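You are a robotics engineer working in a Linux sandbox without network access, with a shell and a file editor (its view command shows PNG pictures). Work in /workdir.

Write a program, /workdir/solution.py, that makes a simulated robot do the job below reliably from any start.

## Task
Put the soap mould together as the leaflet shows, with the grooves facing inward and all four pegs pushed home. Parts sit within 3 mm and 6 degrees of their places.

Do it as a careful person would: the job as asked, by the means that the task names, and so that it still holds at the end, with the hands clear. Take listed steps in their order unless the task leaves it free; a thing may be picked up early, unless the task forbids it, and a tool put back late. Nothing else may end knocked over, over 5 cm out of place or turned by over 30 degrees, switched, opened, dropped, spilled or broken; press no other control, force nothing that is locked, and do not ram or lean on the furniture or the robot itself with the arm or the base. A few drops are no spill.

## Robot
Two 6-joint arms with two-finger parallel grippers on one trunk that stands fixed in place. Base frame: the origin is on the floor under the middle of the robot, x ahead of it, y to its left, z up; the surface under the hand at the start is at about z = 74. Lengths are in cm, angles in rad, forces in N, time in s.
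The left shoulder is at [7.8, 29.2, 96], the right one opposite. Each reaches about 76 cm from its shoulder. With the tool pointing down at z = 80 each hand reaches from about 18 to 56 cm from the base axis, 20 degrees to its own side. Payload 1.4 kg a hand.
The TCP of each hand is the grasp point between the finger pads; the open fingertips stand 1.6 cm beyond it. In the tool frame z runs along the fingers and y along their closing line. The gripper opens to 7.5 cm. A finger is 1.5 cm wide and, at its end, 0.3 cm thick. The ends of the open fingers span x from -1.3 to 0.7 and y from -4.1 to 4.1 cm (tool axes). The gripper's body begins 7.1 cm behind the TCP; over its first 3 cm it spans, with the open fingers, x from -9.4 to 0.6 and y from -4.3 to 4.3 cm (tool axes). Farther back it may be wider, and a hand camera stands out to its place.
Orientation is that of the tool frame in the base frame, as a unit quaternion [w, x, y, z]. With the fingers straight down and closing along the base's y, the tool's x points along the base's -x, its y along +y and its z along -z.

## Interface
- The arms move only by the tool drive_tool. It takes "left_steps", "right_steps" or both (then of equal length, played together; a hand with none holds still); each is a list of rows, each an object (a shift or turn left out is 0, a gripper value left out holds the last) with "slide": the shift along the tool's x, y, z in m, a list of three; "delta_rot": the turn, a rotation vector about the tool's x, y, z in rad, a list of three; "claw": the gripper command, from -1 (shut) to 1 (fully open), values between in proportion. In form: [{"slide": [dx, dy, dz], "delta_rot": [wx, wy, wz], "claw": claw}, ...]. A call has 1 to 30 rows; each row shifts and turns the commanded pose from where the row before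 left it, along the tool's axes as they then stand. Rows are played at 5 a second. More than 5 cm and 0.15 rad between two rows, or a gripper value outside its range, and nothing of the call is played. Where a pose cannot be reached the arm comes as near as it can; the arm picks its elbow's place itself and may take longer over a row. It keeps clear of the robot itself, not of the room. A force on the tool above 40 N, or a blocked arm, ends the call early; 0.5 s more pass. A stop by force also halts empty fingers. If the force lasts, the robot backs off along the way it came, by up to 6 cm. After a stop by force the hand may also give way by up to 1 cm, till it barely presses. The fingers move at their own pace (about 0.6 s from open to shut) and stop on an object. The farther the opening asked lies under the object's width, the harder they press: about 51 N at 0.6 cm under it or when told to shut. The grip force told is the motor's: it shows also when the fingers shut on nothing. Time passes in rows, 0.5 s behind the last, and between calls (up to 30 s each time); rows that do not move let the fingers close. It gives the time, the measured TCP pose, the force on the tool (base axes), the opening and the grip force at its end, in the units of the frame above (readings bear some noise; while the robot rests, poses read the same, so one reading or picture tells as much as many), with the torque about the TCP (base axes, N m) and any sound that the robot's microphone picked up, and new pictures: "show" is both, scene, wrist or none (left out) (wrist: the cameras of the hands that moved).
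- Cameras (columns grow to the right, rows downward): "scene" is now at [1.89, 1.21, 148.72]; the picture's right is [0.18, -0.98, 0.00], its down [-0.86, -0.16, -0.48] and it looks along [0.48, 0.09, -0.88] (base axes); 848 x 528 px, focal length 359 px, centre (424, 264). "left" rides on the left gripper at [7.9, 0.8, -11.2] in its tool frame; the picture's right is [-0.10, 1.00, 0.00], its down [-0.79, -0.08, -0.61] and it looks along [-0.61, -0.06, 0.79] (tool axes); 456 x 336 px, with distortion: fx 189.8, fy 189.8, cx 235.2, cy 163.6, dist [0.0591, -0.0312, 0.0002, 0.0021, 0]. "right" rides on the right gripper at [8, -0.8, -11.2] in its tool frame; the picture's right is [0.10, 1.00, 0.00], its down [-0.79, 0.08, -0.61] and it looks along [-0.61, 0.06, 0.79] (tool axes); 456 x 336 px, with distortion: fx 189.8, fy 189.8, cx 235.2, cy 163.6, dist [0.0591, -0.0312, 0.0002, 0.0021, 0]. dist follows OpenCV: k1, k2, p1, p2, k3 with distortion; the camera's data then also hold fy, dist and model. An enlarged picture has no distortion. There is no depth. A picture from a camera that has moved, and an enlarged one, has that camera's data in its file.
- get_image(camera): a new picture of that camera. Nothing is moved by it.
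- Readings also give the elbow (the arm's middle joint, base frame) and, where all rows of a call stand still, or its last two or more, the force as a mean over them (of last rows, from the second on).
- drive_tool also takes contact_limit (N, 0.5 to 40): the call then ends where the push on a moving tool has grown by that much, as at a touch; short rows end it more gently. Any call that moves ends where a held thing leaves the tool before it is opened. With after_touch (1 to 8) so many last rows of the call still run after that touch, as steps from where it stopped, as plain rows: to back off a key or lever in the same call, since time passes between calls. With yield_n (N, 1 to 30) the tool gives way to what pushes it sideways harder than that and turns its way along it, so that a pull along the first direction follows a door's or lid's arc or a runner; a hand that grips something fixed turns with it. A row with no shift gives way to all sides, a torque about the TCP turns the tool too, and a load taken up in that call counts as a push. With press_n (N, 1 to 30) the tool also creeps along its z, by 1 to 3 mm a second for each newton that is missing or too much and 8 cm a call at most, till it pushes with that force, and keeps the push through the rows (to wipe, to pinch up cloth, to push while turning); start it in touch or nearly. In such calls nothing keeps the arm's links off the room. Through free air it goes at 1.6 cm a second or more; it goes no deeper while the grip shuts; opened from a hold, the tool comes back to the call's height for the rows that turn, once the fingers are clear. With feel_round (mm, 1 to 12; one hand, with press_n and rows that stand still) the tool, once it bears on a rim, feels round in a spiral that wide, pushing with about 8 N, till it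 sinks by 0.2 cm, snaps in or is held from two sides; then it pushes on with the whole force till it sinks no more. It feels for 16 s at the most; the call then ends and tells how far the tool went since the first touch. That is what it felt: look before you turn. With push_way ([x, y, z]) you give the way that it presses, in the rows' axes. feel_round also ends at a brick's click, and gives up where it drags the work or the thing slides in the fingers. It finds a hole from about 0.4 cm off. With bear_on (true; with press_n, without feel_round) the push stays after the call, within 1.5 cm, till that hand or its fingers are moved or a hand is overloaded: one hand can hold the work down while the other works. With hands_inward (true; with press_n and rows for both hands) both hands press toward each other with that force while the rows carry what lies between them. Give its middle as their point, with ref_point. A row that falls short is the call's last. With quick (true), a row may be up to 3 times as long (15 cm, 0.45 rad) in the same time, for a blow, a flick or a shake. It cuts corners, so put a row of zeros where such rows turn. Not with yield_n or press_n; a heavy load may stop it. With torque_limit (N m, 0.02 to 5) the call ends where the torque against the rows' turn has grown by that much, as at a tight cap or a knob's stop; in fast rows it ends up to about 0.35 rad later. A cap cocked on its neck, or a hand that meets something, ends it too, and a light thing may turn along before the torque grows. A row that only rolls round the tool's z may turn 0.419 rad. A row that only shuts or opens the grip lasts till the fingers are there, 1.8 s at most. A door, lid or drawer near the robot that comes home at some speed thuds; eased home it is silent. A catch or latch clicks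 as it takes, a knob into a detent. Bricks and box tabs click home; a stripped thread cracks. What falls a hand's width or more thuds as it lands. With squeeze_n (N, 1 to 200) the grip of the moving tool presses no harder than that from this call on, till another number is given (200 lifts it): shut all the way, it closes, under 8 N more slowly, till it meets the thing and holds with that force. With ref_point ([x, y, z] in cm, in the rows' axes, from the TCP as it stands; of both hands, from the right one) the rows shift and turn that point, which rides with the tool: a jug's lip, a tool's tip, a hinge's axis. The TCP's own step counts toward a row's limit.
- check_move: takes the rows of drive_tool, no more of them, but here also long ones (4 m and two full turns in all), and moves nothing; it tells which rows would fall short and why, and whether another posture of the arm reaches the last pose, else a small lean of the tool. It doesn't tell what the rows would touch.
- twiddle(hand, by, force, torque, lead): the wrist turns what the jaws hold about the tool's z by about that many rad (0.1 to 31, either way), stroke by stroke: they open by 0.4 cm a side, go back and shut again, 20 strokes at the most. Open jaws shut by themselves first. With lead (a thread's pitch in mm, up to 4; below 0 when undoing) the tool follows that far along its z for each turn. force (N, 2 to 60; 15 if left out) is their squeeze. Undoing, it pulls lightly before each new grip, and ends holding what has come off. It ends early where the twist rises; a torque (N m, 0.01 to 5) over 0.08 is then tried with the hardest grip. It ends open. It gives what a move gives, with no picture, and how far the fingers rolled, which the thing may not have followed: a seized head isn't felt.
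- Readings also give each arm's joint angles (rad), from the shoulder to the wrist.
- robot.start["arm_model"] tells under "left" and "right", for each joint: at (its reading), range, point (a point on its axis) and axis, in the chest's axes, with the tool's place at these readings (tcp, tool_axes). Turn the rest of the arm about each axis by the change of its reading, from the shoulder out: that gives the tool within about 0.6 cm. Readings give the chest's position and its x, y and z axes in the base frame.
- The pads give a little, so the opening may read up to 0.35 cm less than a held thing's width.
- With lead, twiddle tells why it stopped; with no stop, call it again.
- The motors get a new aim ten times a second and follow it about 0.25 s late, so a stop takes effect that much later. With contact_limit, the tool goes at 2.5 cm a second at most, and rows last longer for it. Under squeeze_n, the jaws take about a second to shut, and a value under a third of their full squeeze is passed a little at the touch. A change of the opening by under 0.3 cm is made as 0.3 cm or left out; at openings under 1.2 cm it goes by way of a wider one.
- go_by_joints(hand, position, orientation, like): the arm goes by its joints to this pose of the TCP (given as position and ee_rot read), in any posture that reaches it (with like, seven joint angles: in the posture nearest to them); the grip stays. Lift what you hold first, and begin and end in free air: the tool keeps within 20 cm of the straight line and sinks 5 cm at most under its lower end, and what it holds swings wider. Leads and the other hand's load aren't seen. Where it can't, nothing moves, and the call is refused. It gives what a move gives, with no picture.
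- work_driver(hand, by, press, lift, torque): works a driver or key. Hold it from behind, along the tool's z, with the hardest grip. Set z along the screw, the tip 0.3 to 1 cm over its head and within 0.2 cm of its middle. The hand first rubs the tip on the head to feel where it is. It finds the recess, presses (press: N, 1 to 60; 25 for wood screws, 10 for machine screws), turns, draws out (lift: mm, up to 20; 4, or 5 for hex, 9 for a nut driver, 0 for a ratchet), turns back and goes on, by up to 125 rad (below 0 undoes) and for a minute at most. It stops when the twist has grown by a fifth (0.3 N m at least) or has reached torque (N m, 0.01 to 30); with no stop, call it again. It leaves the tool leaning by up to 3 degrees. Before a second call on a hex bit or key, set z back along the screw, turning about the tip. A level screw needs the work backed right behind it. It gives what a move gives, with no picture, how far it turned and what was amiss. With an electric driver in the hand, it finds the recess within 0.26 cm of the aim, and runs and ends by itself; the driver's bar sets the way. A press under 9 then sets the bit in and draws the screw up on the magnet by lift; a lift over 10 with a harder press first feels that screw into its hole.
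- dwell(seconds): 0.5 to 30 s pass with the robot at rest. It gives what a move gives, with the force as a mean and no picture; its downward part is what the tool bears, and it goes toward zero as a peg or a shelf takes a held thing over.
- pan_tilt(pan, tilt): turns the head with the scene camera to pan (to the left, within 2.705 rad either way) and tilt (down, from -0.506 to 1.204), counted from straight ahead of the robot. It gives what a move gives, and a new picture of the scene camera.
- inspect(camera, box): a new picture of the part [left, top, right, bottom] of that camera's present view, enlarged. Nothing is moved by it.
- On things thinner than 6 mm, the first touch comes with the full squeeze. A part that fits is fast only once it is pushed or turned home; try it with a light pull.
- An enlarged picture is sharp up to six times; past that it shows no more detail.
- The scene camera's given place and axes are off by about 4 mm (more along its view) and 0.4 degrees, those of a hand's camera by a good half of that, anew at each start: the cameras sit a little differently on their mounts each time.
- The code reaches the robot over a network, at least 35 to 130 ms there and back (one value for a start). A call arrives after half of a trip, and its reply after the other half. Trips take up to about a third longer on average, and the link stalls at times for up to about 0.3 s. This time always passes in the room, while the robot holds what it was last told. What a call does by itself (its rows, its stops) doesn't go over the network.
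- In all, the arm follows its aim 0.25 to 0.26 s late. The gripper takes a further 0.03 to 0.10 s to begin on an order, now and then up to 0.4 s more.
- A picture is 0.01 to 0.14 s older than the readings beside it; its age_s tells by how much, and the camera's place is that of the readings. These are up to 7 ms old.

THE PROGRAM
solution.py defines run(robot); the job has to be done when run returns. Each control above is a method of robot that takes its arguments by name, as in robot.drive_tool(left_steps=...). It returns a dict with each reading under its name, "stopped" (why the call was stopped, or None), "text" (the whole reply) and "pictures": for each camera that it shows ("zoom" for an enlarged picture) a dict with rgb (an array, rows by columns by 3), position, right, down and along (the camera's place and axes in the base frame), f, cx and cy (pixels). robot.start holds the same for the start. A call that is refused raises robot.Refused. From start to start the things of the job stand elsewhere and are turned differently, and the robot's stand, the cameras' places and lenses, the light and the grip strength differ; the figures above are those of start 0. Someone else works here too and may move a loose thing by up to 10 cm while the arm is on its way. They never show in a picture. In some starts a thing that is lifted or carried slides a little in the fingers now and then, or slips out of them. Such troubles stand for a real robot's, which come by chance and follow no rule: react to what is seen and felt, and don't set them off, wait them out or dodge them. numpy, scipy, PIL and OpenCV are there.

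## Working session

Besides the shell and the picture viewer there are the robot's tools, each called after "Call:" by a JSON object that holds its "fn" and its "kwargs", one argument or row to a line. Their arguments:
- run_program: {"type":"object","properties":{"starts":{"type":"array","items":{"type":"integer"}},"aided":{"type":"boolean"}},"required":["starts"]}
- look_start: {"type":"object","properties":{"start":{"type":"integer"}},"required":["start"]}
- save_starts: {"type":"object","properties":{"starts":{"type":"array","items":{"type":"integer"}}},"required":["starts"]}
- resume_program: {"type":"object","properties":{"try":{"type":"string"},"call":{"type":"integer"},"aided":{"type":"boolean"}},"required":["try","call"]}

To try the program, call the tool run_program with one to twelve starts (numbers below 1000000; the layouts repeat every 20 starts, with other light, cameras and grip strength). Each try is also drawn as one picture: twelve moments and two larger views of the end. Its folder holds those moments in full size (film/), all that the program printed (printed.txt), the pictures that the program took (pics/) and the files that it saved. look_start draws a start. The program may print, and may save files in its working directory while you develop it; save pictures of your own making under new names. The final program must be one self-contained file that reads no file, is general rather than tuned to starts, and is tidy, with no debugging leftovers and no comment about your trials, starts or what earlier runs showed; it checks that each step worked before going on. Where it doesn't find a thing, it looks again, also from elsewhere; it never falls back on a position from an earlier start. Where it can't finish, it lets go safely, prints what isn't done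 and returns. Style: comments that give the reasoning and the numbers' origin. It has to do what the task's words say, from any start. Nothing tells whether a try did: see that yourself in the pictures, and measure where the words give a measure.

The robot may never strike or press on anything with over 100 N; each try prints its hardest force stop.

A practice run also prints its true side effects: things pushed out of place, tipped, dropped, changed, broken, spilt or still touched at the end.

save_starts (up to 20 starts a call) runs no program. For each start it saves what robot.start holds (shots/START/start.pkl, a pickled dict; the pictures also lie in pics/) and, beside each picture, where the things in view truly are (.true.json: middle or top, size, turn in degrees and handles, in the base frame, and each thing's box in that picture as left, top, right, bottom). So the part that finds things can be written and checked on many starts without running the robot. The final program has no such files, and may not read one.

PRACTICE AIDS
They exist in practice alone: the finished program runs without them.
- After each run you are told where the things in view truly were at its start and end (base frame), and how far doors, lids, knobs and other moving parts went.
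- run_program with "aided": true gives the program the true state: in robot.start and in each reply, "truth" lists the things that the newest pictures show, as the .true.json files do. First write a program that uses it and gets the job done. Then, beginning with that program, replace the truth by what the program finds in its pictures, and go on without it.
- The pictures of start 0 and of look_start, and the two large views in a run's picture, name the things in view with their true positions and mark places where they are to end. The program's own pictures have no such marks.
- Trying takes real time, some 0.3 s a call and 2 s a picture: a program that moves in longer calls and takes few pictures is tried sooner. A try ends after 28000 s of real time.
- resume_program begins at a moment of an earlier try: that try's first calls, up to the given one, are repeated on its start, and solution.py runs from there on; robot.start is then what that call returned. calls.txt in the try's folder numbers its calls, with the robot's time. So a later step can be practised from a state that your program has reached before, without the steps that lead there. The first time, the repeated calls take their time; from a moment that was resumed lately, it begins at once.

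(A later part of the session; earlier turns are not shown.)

```bash
cd /workdir; cat > src/a_geom.py <<'E'
import itertools

import cv2
import numpy as np
from scipy.spatial.transform import Rotation

# ---------------------------------------------------------------------------
# Poses. A pose is a 4x4 matrix, lengths are in cm, angles in rad.
# ---------------------------------------------------------------------------

DEG = np.pi / 180
UP = np.array([0.0, 0.0, 1.0])


def rot_x(a):
    c, s = np.cos(a), np.sin(a)
    return np.array([[1, 0, 0], [0, c, -s], [0, s, c]])


def rot_y(a):
    c, s = np.cos(a), np.sin(a)
    return np.array([[c, 0, s], [0, 1, 0], [-s, 0, c]])


def rot_z(a):
    c, s = np.cos(a), np.sin(a)
    return np.array([[c, -s, 0], [s, c, 0], [0, 0, 1]])


def rot_exp(v):
    return cv2.Rodrigues(np.asarray(v, float).reshape(3, 1))[0]


def rot_log(R):
    return Rotation.from_matrix(R).as_rotvec()


def pose(p=(0, 0, 0), R=None):
    T = np.eye(4)
    T[:3, 3] = p
    if R is not None:
        T[:3, :3] = R
    return T


def inv(T):
    return pose(-T[:3, :3].T @ T[:3, 3], T[:3, :3].T)


def apply(T, points):
    return np.asarray(points, float) @ T[:3, :3].T + T[:3, 3]


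def shifted(T, d):
    """T moved by d along the room's axes."""
    return pose(T[:3, 3] + d, T[:3, :3])


def nudged(T, step):
    """T shifted by step[:3] and turned by step[3:] about its own origin, in the room's axes."""
    return pose(T[:3, 3] + step[:3], rot_exp(step[3:]) @ T[:3, :3])


def step_between(A, B):
    """The step with nudged(A, step) == B."""
    return np.r_[B[:3, 3] - A[:3, 3], rot_log(B[:3, :3] @ A[:3, :3].T)]


def apart(A, B):
    """Distance and angle between two poses."""
    step = step_between(A, B)
    return np.linalg.norm(step[:3]), np.linalg.norm(step[3:])


def yaw_of(T):
    return np.arctan2(T[1, 0], T[0, 0])


def tilt_of(T):
    return np.arccos(np.clip(T[2, 2], -1, 1))


def wrap(a):
    return (a + np.pi) % (2 * np.pi) - np.pi


def unit(v):
    v = np.asarray(v, float)
    return v / np.maximum(np.linalg.norm(v, axis=-1, keepdims=True), 1e-12)


# ---------------------------------------------------------------------------
# Arm kinematics. The link lengths are those of the robot's arm_model. Joints
# here are (heading, shoulder, elbow, wrist pitch, wrist side, roll), counted
# the same way for both arms.
# ---------------------------------------------------------------------------

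ARM_ROOT = {"left": np.array([6.0, 30.0, 96.0]), "right": np.array([6.0, -30.0, 96.0])}
SHOULDER_OUT, UPPER_ARM, WRIST_LINK = 2.0, 26.4, 7.4
FOREARM, FOREARM_BEND = np.hypot(24.5, 6.0), np.arctan2(6.0, 24.5)
WRIST_TO_TCP = np.array([4.4, 0.0, 16.63])
JOINT_LOW = np.array([-2.583, -1.535, FOREARM_BEND, -1.535, -1.535, -2.059])
JOINT_HIGH = np.array([2.583, 2.059, 3.054, 1.535, 1.535, 2.059])


def arm_frames(side, q):
    """Frames of the upper arm, forearm, wrist link and TCP."""
    heading = rot_z(q[0])
    upper = pose(ARM_ROOT[side] + heading[:, 0] * SHOULDER_OUT, heading @ rot_y(q[1]))
    fore = upper @ pose([0, 0, UPPER_ARM], rot_y(q[2] - FOREARM_BEND))
    wrist = fore @ pose([0, 0, FOREARM], rot_y(q[3] + FOREARM_BEND))
    tool = wrist @ pose([0, 0, WRIST_LINK], rot_x(q[4]) @ rot_z(q[5])) @ pose(WRIST_TO_TCP)
    return upper, fore, wrist, tool


def tool_pose(side, q):
    return arm_frames(side, q)[3]


def joints_for(side, T):
    """Elbow-up joint angles for a TCP pose, or None where it is beyond the arm's length."""
    w = T[:3, 3] - T[:3, :3] @ WRIST_TO_TCP - ARM_ROOT[side]
    heading = np.arctan2(w[1], w[0])
    R = rot_z(-heading) @ T[:3, :3]
    aside = -np.arcsin(np.clip(R[1, 2], -1, 1))
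    pitch = np.arctan2(R[0, 2], R[2, 2]) % (2 * np.pi)
    roll = np.arctan2(R[1, 0], R[1, 1])
    out = np.hypot(w[0], w[1]) - SHOULDER_OUT - WRIST_LINK * np.sin(pitch)
    up = w[2] - WRIST_LINK * np.cos(pitch)
    c = (out**2 + up**2 - UPPER_ARM**2 - FOREARM**2) / (2 * UPPER_ARM * FOREARM)
    if abs(c) > 1:
        return None
    bend = np.arccos(c)
    shoulder = np.arctan2(out, up) - np.arctan2(FOREARM * np.sin(bend), UPPER_ARM + FOREARM * c)
    elbow = bend + FOREARM_BEND
    return np.array([heading, shoulder, elbow, pitch - shoulder - elbow, aside, roll])


def joint_margin(q):
    """How far the nearest joint is from its end; the straight elbow counts as an end."""
    if q is None:
        return -1.0
    room = np.minimum(q - JOINT_LOW, JOINT_HIGH - q)
    room[2] = min(0.5 * (q[2] - JOINT_LOW[2]) - 0.1, JOINT_HIGH[2] - q[2])
    return room.min()
E
cat > dev/base0.py <<'E'
import sys; sys.path.insert(0,'/workdir/src')
from a_geom import *
import pickle
class Hand:
    def __init__(s,robot,side):
        s.robot=robot; s.side=side; s.update(robot.start); s.aim=s.T.copy()
    def update(s,r):
        q=r[s.side+'_ee_rot']; s.T=pose(r[s.side+'_position'],Rotation.from_quat([q[1],q[2],q[3],q[0]]).as_matrix()); s.r=r
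        j=r[s.side+'_joint angles']; g=-1 if s.side=='left' else 1
        s.q=np.array([g*j[0],j[1],j[3],j[4],g*(j[5]-np.pi/2),g*j[6]])
    def play(s,poses,claw=None,**k):
        for i in range(0,len(poses),30):
            rows=[]
            for T in poses[i:i+30]:
                D=inv(s.aim)@T; row={'slide':(D[:3,3]/100).tolist(),'delta_rot':rot_log(D[:3,:3]).tolist()}
                if claw is not None: row['claw']=claw
                rows.append(row); s.aim=T
            r=s.robot.drive_tool(**{s.side+'_steps':rows},**k); s.update(r)
            if r['stopped'] or 'out of reach' in r['text']:
                print('STOP',r['stopped'],[l for l in r['text'].split('\n') if 'reach' in l]); s.aim=s.T.copy(); return r
        return r
    def joints(s,q,**k):
        q0=joints_for(s.side,s.aim); n=1
        while True:
            P=[tool_pose(s.side,q0+(q-q0)*(i+1)/n) for i in range(n)]
            d=[apart(a,b) for a,b in zip([s.aim]+P,P)]
            if max(x[0] for x in d)<3.5 and max(x[1] for x in d)<0.13: break
            n+=1
        return s.play(P,**k)
    def go(s,T,**k):
        q=joints_for(s.side,T)
        if joint_margin(q)<0: print('unreach',q); return None
        return s.joints(q,**k)
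    def line(s,T,v=2.0,**k):
        d,a=apart(s.aim,T); n=int(max(d/v,a/0.1))+1; st=step_between(s.aim,T); A=s.aim
        return s.play([nudged(A,st*(i+1)/n) for i in range(n)],**k)
    def park(s):
        g=1 if s.side=='left' else -1
        q=np.array([s.q[0],0.1,1.7,1.3,0,0]); s.joints(q); q[0]=g*1.35; s.joints(q)
def zoom_at(robot,cam,pic,X,z):
    X=np.array(X,float)-pic['position']; d=X@pic['along']; u=pic['f']*(X@pic['right'])/d+pic['cx']; v=pic['f']*(X@pic['down'])/d+pic['cy']
    H,W=pic['rgb'].shape[:2]; w,h=W/z,H/z
    u=np.clip(u,w/2,W-w/2); v=np.clip(v,h/2,H-h/2)
    return robot.inspect(camera=cam,box=[int(u-w/2),int(v-h/2),int(u+w/2),int(v+h/2)])['pictures']['zoom']
def tool(p,head,pitch=0):
    # tool x heading `head`, pitch>0 leans the fingers toward -tool x
    return pose(p,rot_z(head)@rot_x(np.pi)@rot_y(-pitch))
E
cat > solution.py <<'E'
import sys; sys.path.insert(0,'/workdir/dev')
from base0 import *
def run(robot):
    L,R=Hand(robot,'left'),Hand(robot,'right'); out=[]
    print(L.q,joints_for('left',L.T),R.q,joints_for('right',R.T))
    L.park(); R.park()
    r=robot.pan_tilt(pan=0.15,tilt=1.0); S=r['pictures']['scene']; out.append(('scene',S))
    print(r['text'][-300:]); truth=r['truth']
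    for t in truth if isinstance(truth,list) else truth['things']: print(t)
    for X in ([41,4,76],[41,27,76],[39,-9,78],[53,-9,78],[39,-27,78],[60,-24,79],[37,42,77],[48,44,77],[59,44,77],[67,-3,75],[68,18,75],[39,70,75],[56,60,75]):
        out.append(('zoom',zoom_at(robot,'scene',S,X,5.9)))
    def shots(h,tag,boxes=([0,0,456,336],[120,10,348,178])):
        for b in boxes:
            p=robot.inspect(camera=h.side,box=b)['pictures']['zoom']; p['T']=h.T; p['q']=h.q; p['side']=h.side; out.append((tag,p))
    for p,hd,pt in (([44,-9,90],180,0),([44,-9,86],180,0),([46,-10,88],180,-20),([55,-9,88],180,20),([42,-12,88],90,10),([50,-12,88],90,20),([40,-27,86],195,0),([59,-24,88],180,25)):
        R.go(tool(p,hd*DEG,pt*DEG)); print(p,R.T[:3,3],np.degrees(step_between(R.T,R.aim)[3:]).round(2)); shots(R,'R')
    R.park()
    for p,hd,pt in (([41,15,90],180,0),([45,3,85],180,15),([45,3,88],90,0),([38,40,86],180,0),([48,44,88],180,0),([38,39,86],255,25),([48,39,86],250,25),([48,48,88],90,25)):
        L.go(tool(p,hd*DEG,pt*DEG)); print(p,L.T[:3,3],np.degrees(step_between(L.T,L.aim)[3:]).round(2)); shots(L,'L')
    # gripper pictures
    for hd,pt,cl in ((180,0,1),(90,0,1),(90,0,-1),(180,0,-1),(180,70,-1),(180,70,1),(90,50,1)):
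        L.go(tool([36,12,92],hd*DEG,pt*DEG),claw=cl)
        p=zoom_at(robot,'scene',S,apply(L.T,[-2,0,-7]),2.6); p['T']=L.T; p['q']=L.q; p['gap']=L.r['left_finger_gap']; out.append(('grip',p)); shots(L,'Lg',([0,0,456,336],))
        p=robot.get_image(camera='scene')['pictures']['scene']; p['T']=L.T; p['q']=L.q; out.append(('arm',p))
    pickle.dump(out,open('data.pkl','wb'))
E
```

```text
(no output)
```

Call:
{"fn": "run_program", "kwargs": {
  "starts": [0],
  "aided": true
}}

```text
start 0: the program ran to its end; ended at 72 s after 93 calls; force stops 0; side effects: none; picture: runs/005_start0/film.png
truly, at the start (base frame, cm): soap mould base middle [40.9, 15.8, 74.9], turned -87.0 degrees; mould end board middle [46.6, -6.4, 77.6], turned -92.0 degrees; mould side board middle [47.9, 38.0, 76.5], turned -1.0 degrees; long divider middle [51.6, 46.5, 77.1], turned -7.0 degrees; top batten middle [67.5, 7.7, 74.6], turned -96.0 degrees; mould end board middle [46.2, -11.4, 77.6], turned -87.0 degrees; mould side board middle [45.5, 41.5, 76.5], turned 0.0 degrees; long divider middle [52.2, 50.7, 77.1], turned -7.0 degrees; top batten middle [47.2, 65.2, 74.6], turned -32.0 degrees; short divider middle [37.8, -21.5, 77.1], turned -73.0 degrees; mould peg middle [61.2, -20.8, 78.2], turned -116.0 degrees; short divider middle [38.9, -25.0, 77.1], turned -73.0 degrees; mould peg middle [59.5, -24.1, 78.2], turned -116.0 degrees; short divider middle [40.0, -28.6, 77.1], turned -73.0 degrees; mould peg middle [57.9, -27.4, 78.2], turned -116.0 degrees; short divider middle [41.1, -32.1, 77.1], turned -73.0 degrees
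truly, at the end (base frame, cm): soap mould base middle [40.9, 15.8, 74.9], turned -87.0 degrees; mould end board middle [46.6, -6.4, 77.6], turned -92.0 degrees; mould side board middle [47.9, 38.0, 76.5], turned -1.0 degrees; long divider middle [51.6, 46.5, 77.1], turned -7.0 degrees; top batten middle [67.5, 7.7, 74.6], turned -96.0 degrees; mould end board middle [46.2, -11.4, 77.6], turned -87.0 degrees; mould side board middle [45.5, 41.5, 76.5], turned 0.0 degrees; long divider middle [52.2, 50.7, 77.1], turned -7.0 degrees; top batten middle [47.2, 65.2, 74.6], turned -32.0 degrees; short divider middle [37.8, -21.5, 77.1], turned -73.0 degrees; mould peg middle [61.2, -20.8, 78.2], turned -116.0 degrees; short divider middle [38.9, -25.0, 77.1], turned -73.0 degrees; mould peg middle [59.5, -24.1, 78.2], turned -116.0 degrees; short divider middle [40.0, -28.6, 77.1], turned -73.0 degrees; mould peg middle [57.9, -27.4, 78.2], turned -116.0 degrees; short divider middle [41.1, -32.1, 77.1], turned -73.0 degrees
}
{'name': 'mould end board', 'centre': [46.2, -11.4, 77.6], 'size': [1.8, 22.0, 7.2], 'yaw': -87.0, 'tilt': 0, 'foot_top_z': [74.0, 81.2]}
{'name': 'mould side board', 'centre': [45.5, 41.5, 76.5], 'size': [31.0, 1.4, 5.0], 'yaw': 0.0, 'tilt': 0, 'foot_top_z': [74.0, 79.0]}
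{'name': 'long divider', 'centre': [52.2, 50.7, 77.1], 'size': [24.6, 0.5, 5.0], 'yaw': -7.0, 'tilt': 0, 'foot_top_z': [74.6, 79.6]}
{'name': 'top batten', 'centre': [47.2, 65.2, 74.6], 'size': [29.0, 2.0, 1.3], 'yaw': -32.0, 'tilt': 0, 'foot_top_z': [74.0, 75.3]}
{'name': 'short divider', 'centre': [37.8, -21.5, 77.1], 'size': [0.5, 15.4, 5.0], 'yaw': -73.0, 'tilt': 0, 'foot_top_z': [74.6, 79.6]}
{'name': 'mould peg', 'centre': [61.2, -20.8, 78.2], 'size': [1.6, 1.6, 7.4], 'yaw': -116.0, 'tilt': 0, 'foot_top_z': [74.5, 81.9]}
{'name': 'short divider', 'centre': [38.9, -25.0, 77.1], 'size': [0.5, 15.4, 5.0], 'yaw': -73.0, 'tilt': 0, 'foot_top_z': [74.6, 79.6]}
{'name': 'mould peg', 'centre': [59.5, -24.1, 78.2], 'size': [1.6, 1.6, 7.4], 'yaw': -116.0, 'tilt': 0, 'foot_top_z': [74.5, 81.9]}
{'name': 'short divider', 'centre': [40.0, -28.6, 77.1], 'size': [0.5, 15.4, 5.0], 'yaw': -73.0, 'tilt': 0, 'foot_top_z': [74.6, 79.6]}
{'name': 'mould peg', 'centre': [57.9, -27.4, 78.2], 'size': [1.6, 1.6, 7.4], 'yaw': -116.0, 'tilt': 0, 'foot_top_z': [74.5, 81.9]}
{'name': 'short divider', 'centre': [41.1, -32.1, 77.1], 'size': [0.5, 15.4, 5.0], 'yaw': -73.0, 'tilt': 0, 'foot_top_z': [74.6, 79.6]}
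[44, -9, 90] [43.94 -8.95 90.11] [-0.23  0.23  0.23]
[44, -9, 86] [43.93 -8.95 86.08] [0.11 0.   0.23]
unreach None
[46, -10, 88] [43.93 -8.95 86.08] [0.11 0.   0.23]
[55, -9, 88] [54.98 -8.95 88.08] [-0.32 -0.3  -0.17]
[42, -12, 88] [ 42.01 -12.    88.01] [-0.02  0.06 -0.25]
unreach [0.41817863 0.99100037 0.74102684 1.55631007 0.31787456 2.01253775]
[50, -12, 88] [ 42.01 -12.    88.01] [-0.02  0.06 -0.25]
[40, -27, 86] [ 40.04 -26.95  86.  ] [0.1  0.13 0.18]
[59, -24, 88] [ 58.95 -24.05  88.22] [ 0.11 -0.18  0.02]
[41, 15, 90] [40.88 14.93 90.01] [ 0.11 -0.11  0.23]
[45, 3, 85] [44.9   2.93 85.16] [ 0.21 -0.18  0.14]
[45, 3, 88] [44.96  3.14 87.97] [ 0.   -0.16  0.  ]
[38, 40, 86] [38.03 40.03 85.88] [-0.23  0.11  0.34]
[48, 44, 88] [47.86 44.02 88.04] [-0.23  0.11  0.11]
[38, 39, 86] [37.93 39.02 85.86] [ 0.09 -0.25  0.34]
[48, 39, 86] [47.96 39.07 85.96] [-0.03  0.07  0.03]
unreach [0.4644166  0.93683496 0.85282927 1.55782832 0.38747932 2.07574839]
[48, 48, 88] [47.96 39.07 85.96] [-0.03  0.07  0.03]
```

```bash
cd /workdir; cat > dev/mont.py <<'E'
import numpy as np, cv2
def mont(ims,cols,path,scale=1.0):
    h=max(i.shape[0] for i in ims); w=max(i.shape[1] for i in ims)
    rows=(len(ims)+cols-1)//cols
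    M=np.zeros((rows*h,cols*w,3),np.uint8)
    for k,i in enumerate(ims):
        M[(k//cols)*h:(k//cols)*h+i.shape[0],(k%cols)*w:(k%cols)*w+i.shape[1]]=i
    if scale!=1: M=cv2.resize(M,None,fx=scale,fy=scale,interpolation=cv2.INTER_AREA if scale<1 else cv2.INTER_CUBIC)
    cv2.imwrite(path,M[:,:,::-1])
E
python3 - <<'E'
import sys,pickle; sys.path.insert(0,'dev')
from mont import *
D=pickle.load(open('runs/005_start0/data.pkl','rb'))
g=lambda t:[p['rgb'] for a,p in D if a==t]
z=g('zoom')
mont([z[i] for i in (2,3,6,8)],2,'tmp/a.png')
R=g('R');L=g('L')
mont([R[i] for i in (0,1,3,6,7,8,9,12,13,14,15)]+[L[0]],4,'tmp/b.png')
mont(g('grip'),3,'tmp/c.png',0.65)
E
```

```text
(no output)
```

View /workdir/tmp/a.png

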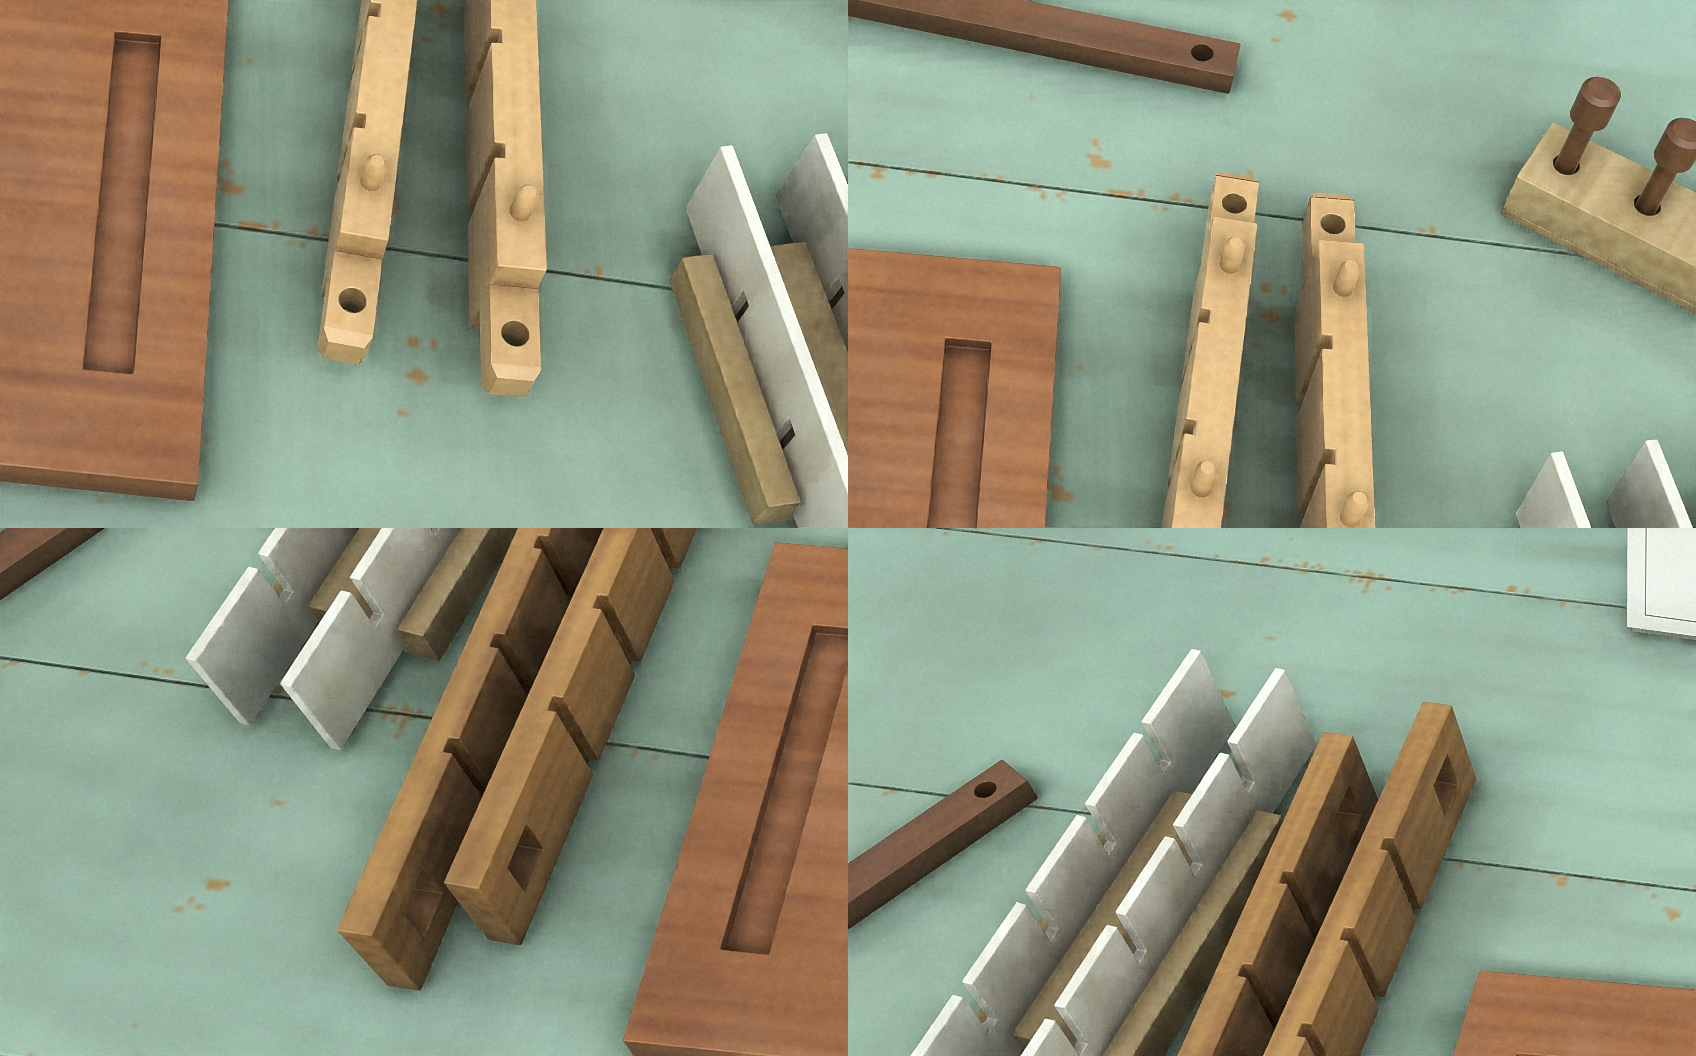

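View /workdir/tmp/b.png

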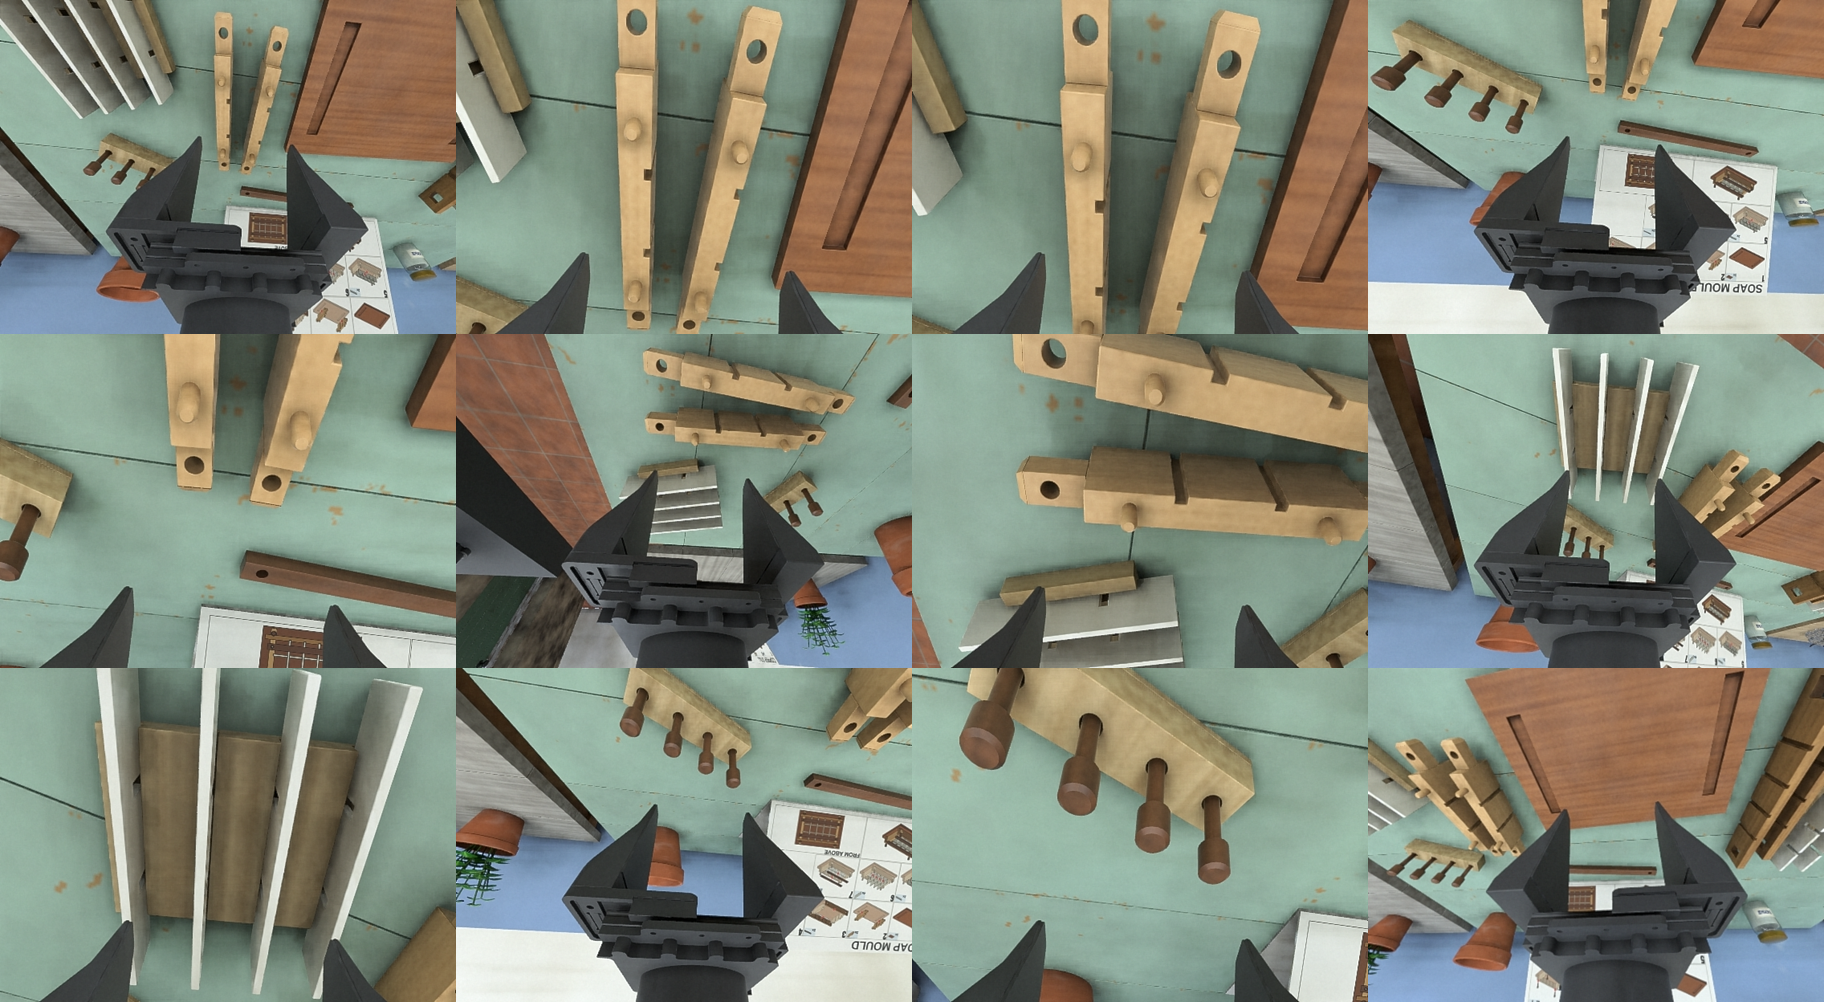

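View /workdir/tmp/c.png

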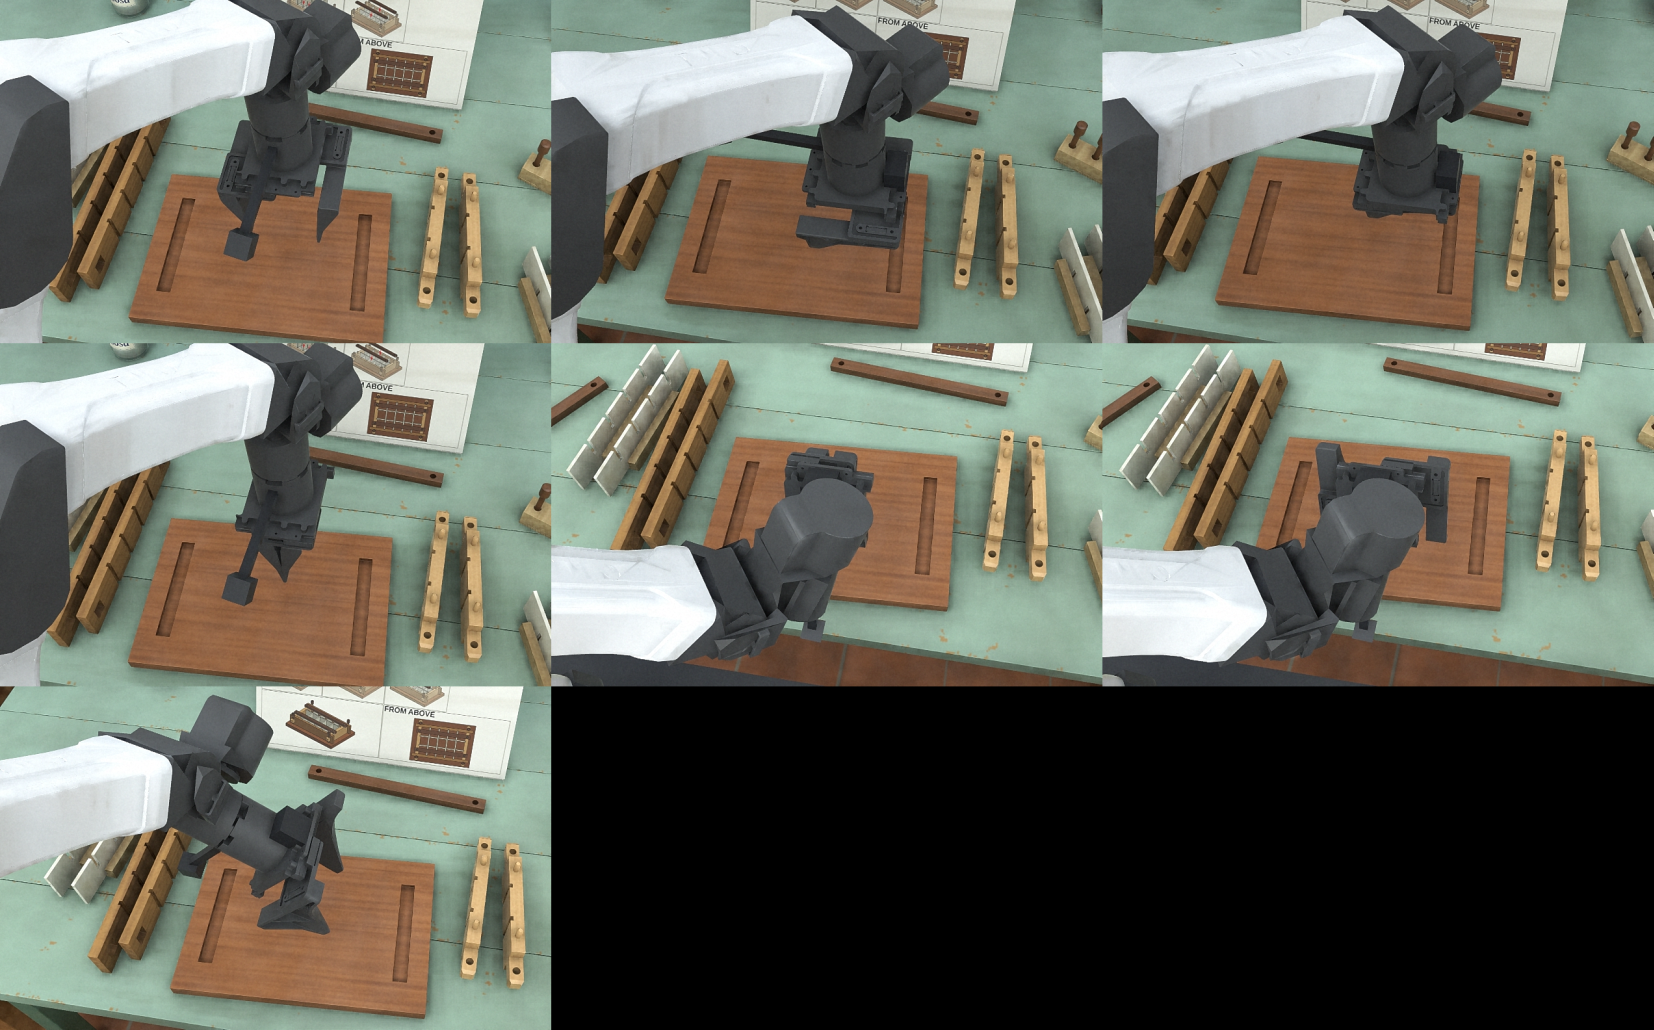

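```bash
cd /workdir; cat > dev/ortho.py <<'E'
import sys,pickle; sys.path.insert(0,'/workdir/src'); sys.path.insert(0,'/workdir/dev')
from a_geom import *
from mont import *
def proj(p,X):
    X=X-p['position']; d=X@p['along']; return p['f']*(X@p['right'])/d+p['cx']-.5, p['f']*(X@p['down'])/d+p['cy']-.5
def ortho(ps,T,ur,vr,res=30):
    u,v=np.meshgrid(np.arange(ur[0],ur[1],1/res),np.arange(vr[1],vr[0],-1/res))
    X=apply(T,np.stack([u,v,0*u],-1)); out=np.zeros(u.shape+(3,),np.uint8)
    for p in ps:
        a,b=proj(p,X); im=cv2.remap(p['rgb'],a.astype('f'),b.astype('f'),cv2.INTER_CUBIC); m=(a>1)&(b>1)&(a<p['rgb'].shape[1]-2)&(b<p['rgb'].shape[0]-2); out[m]=im[m]
    for x in range(int(np.ceil(ur[0])),int(ur[1])+1):
        c=int((x-ur[0])*res); out[::3,c:c+1]=(255,0,255) if x%5==0 else (0,0,255); cv2.putText(out,str(x),(c,10),0,0.35,(255,255,0))
    for y in range(int(np.ceil(vr[0])),int(vr[1])+1):
        c=int((vr[1]-y)*res); out[c:c+1,::3]=(255,0,255) if y%5==0 else (0,0,255); cv2.putText(out,str(y),(0,c),0,0.35,(255,255,0))
    return out
E
python3 - <<'E'
import sys; sys.path.insert(0,'dev')
from ortho import *
D=pickle.load(open('runs/005_start0/data.pkl','rb'))
z=[p for a,p in D if a=='zoom']
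V=rot_x(np.pi/2)
ims=[ortho(z,pose([46.6,-6.4,79.6],rot_z(-2*DEG)),(-13,13),(-2,2),50),
ortho(z,pose([46.6,-6.4,78.0],rot_z(-2*DEG)),(-13,13),(-2,2),50),
ortho(z,pose([47.9,38,79],rot_z(-1*DEG)),(-17,9),(-2,2),50),
ortho(z,pose([47.9,37.3,74],rot_z(-1*DEG)@V),(-17,9),(0,6),50),
ortho(z,pose([51.6,46.25,74.6],rot_z(-7*DEG)@V),(-13,13),(0,6),50)]
cv2.imwrite('tmp/a.png',np.vstack([i[:,:1300] for i in ims])[:,:,::-1])
ims=[ortho(z,pose([40.9,15.8,75.8],rot_z(3*DEG)),(-13,13),(-17.5,-10),45),
ortho(z,pose([67.5,7.7,75.3],rot_z(-96*DEG)),(-10,16),(-2,2),45),
ortho(z,pose([37.8,-21.5,74.6],rot_z(17*DEG)@V)@pose([0,0,-.25]),(-13,13),(0,6),45)]
cv2.imwrite('tmp/b.png',np.vstack([i[:,:1170] for i in ims])[:,:,::-1])
E
```

```text
(no output)
```

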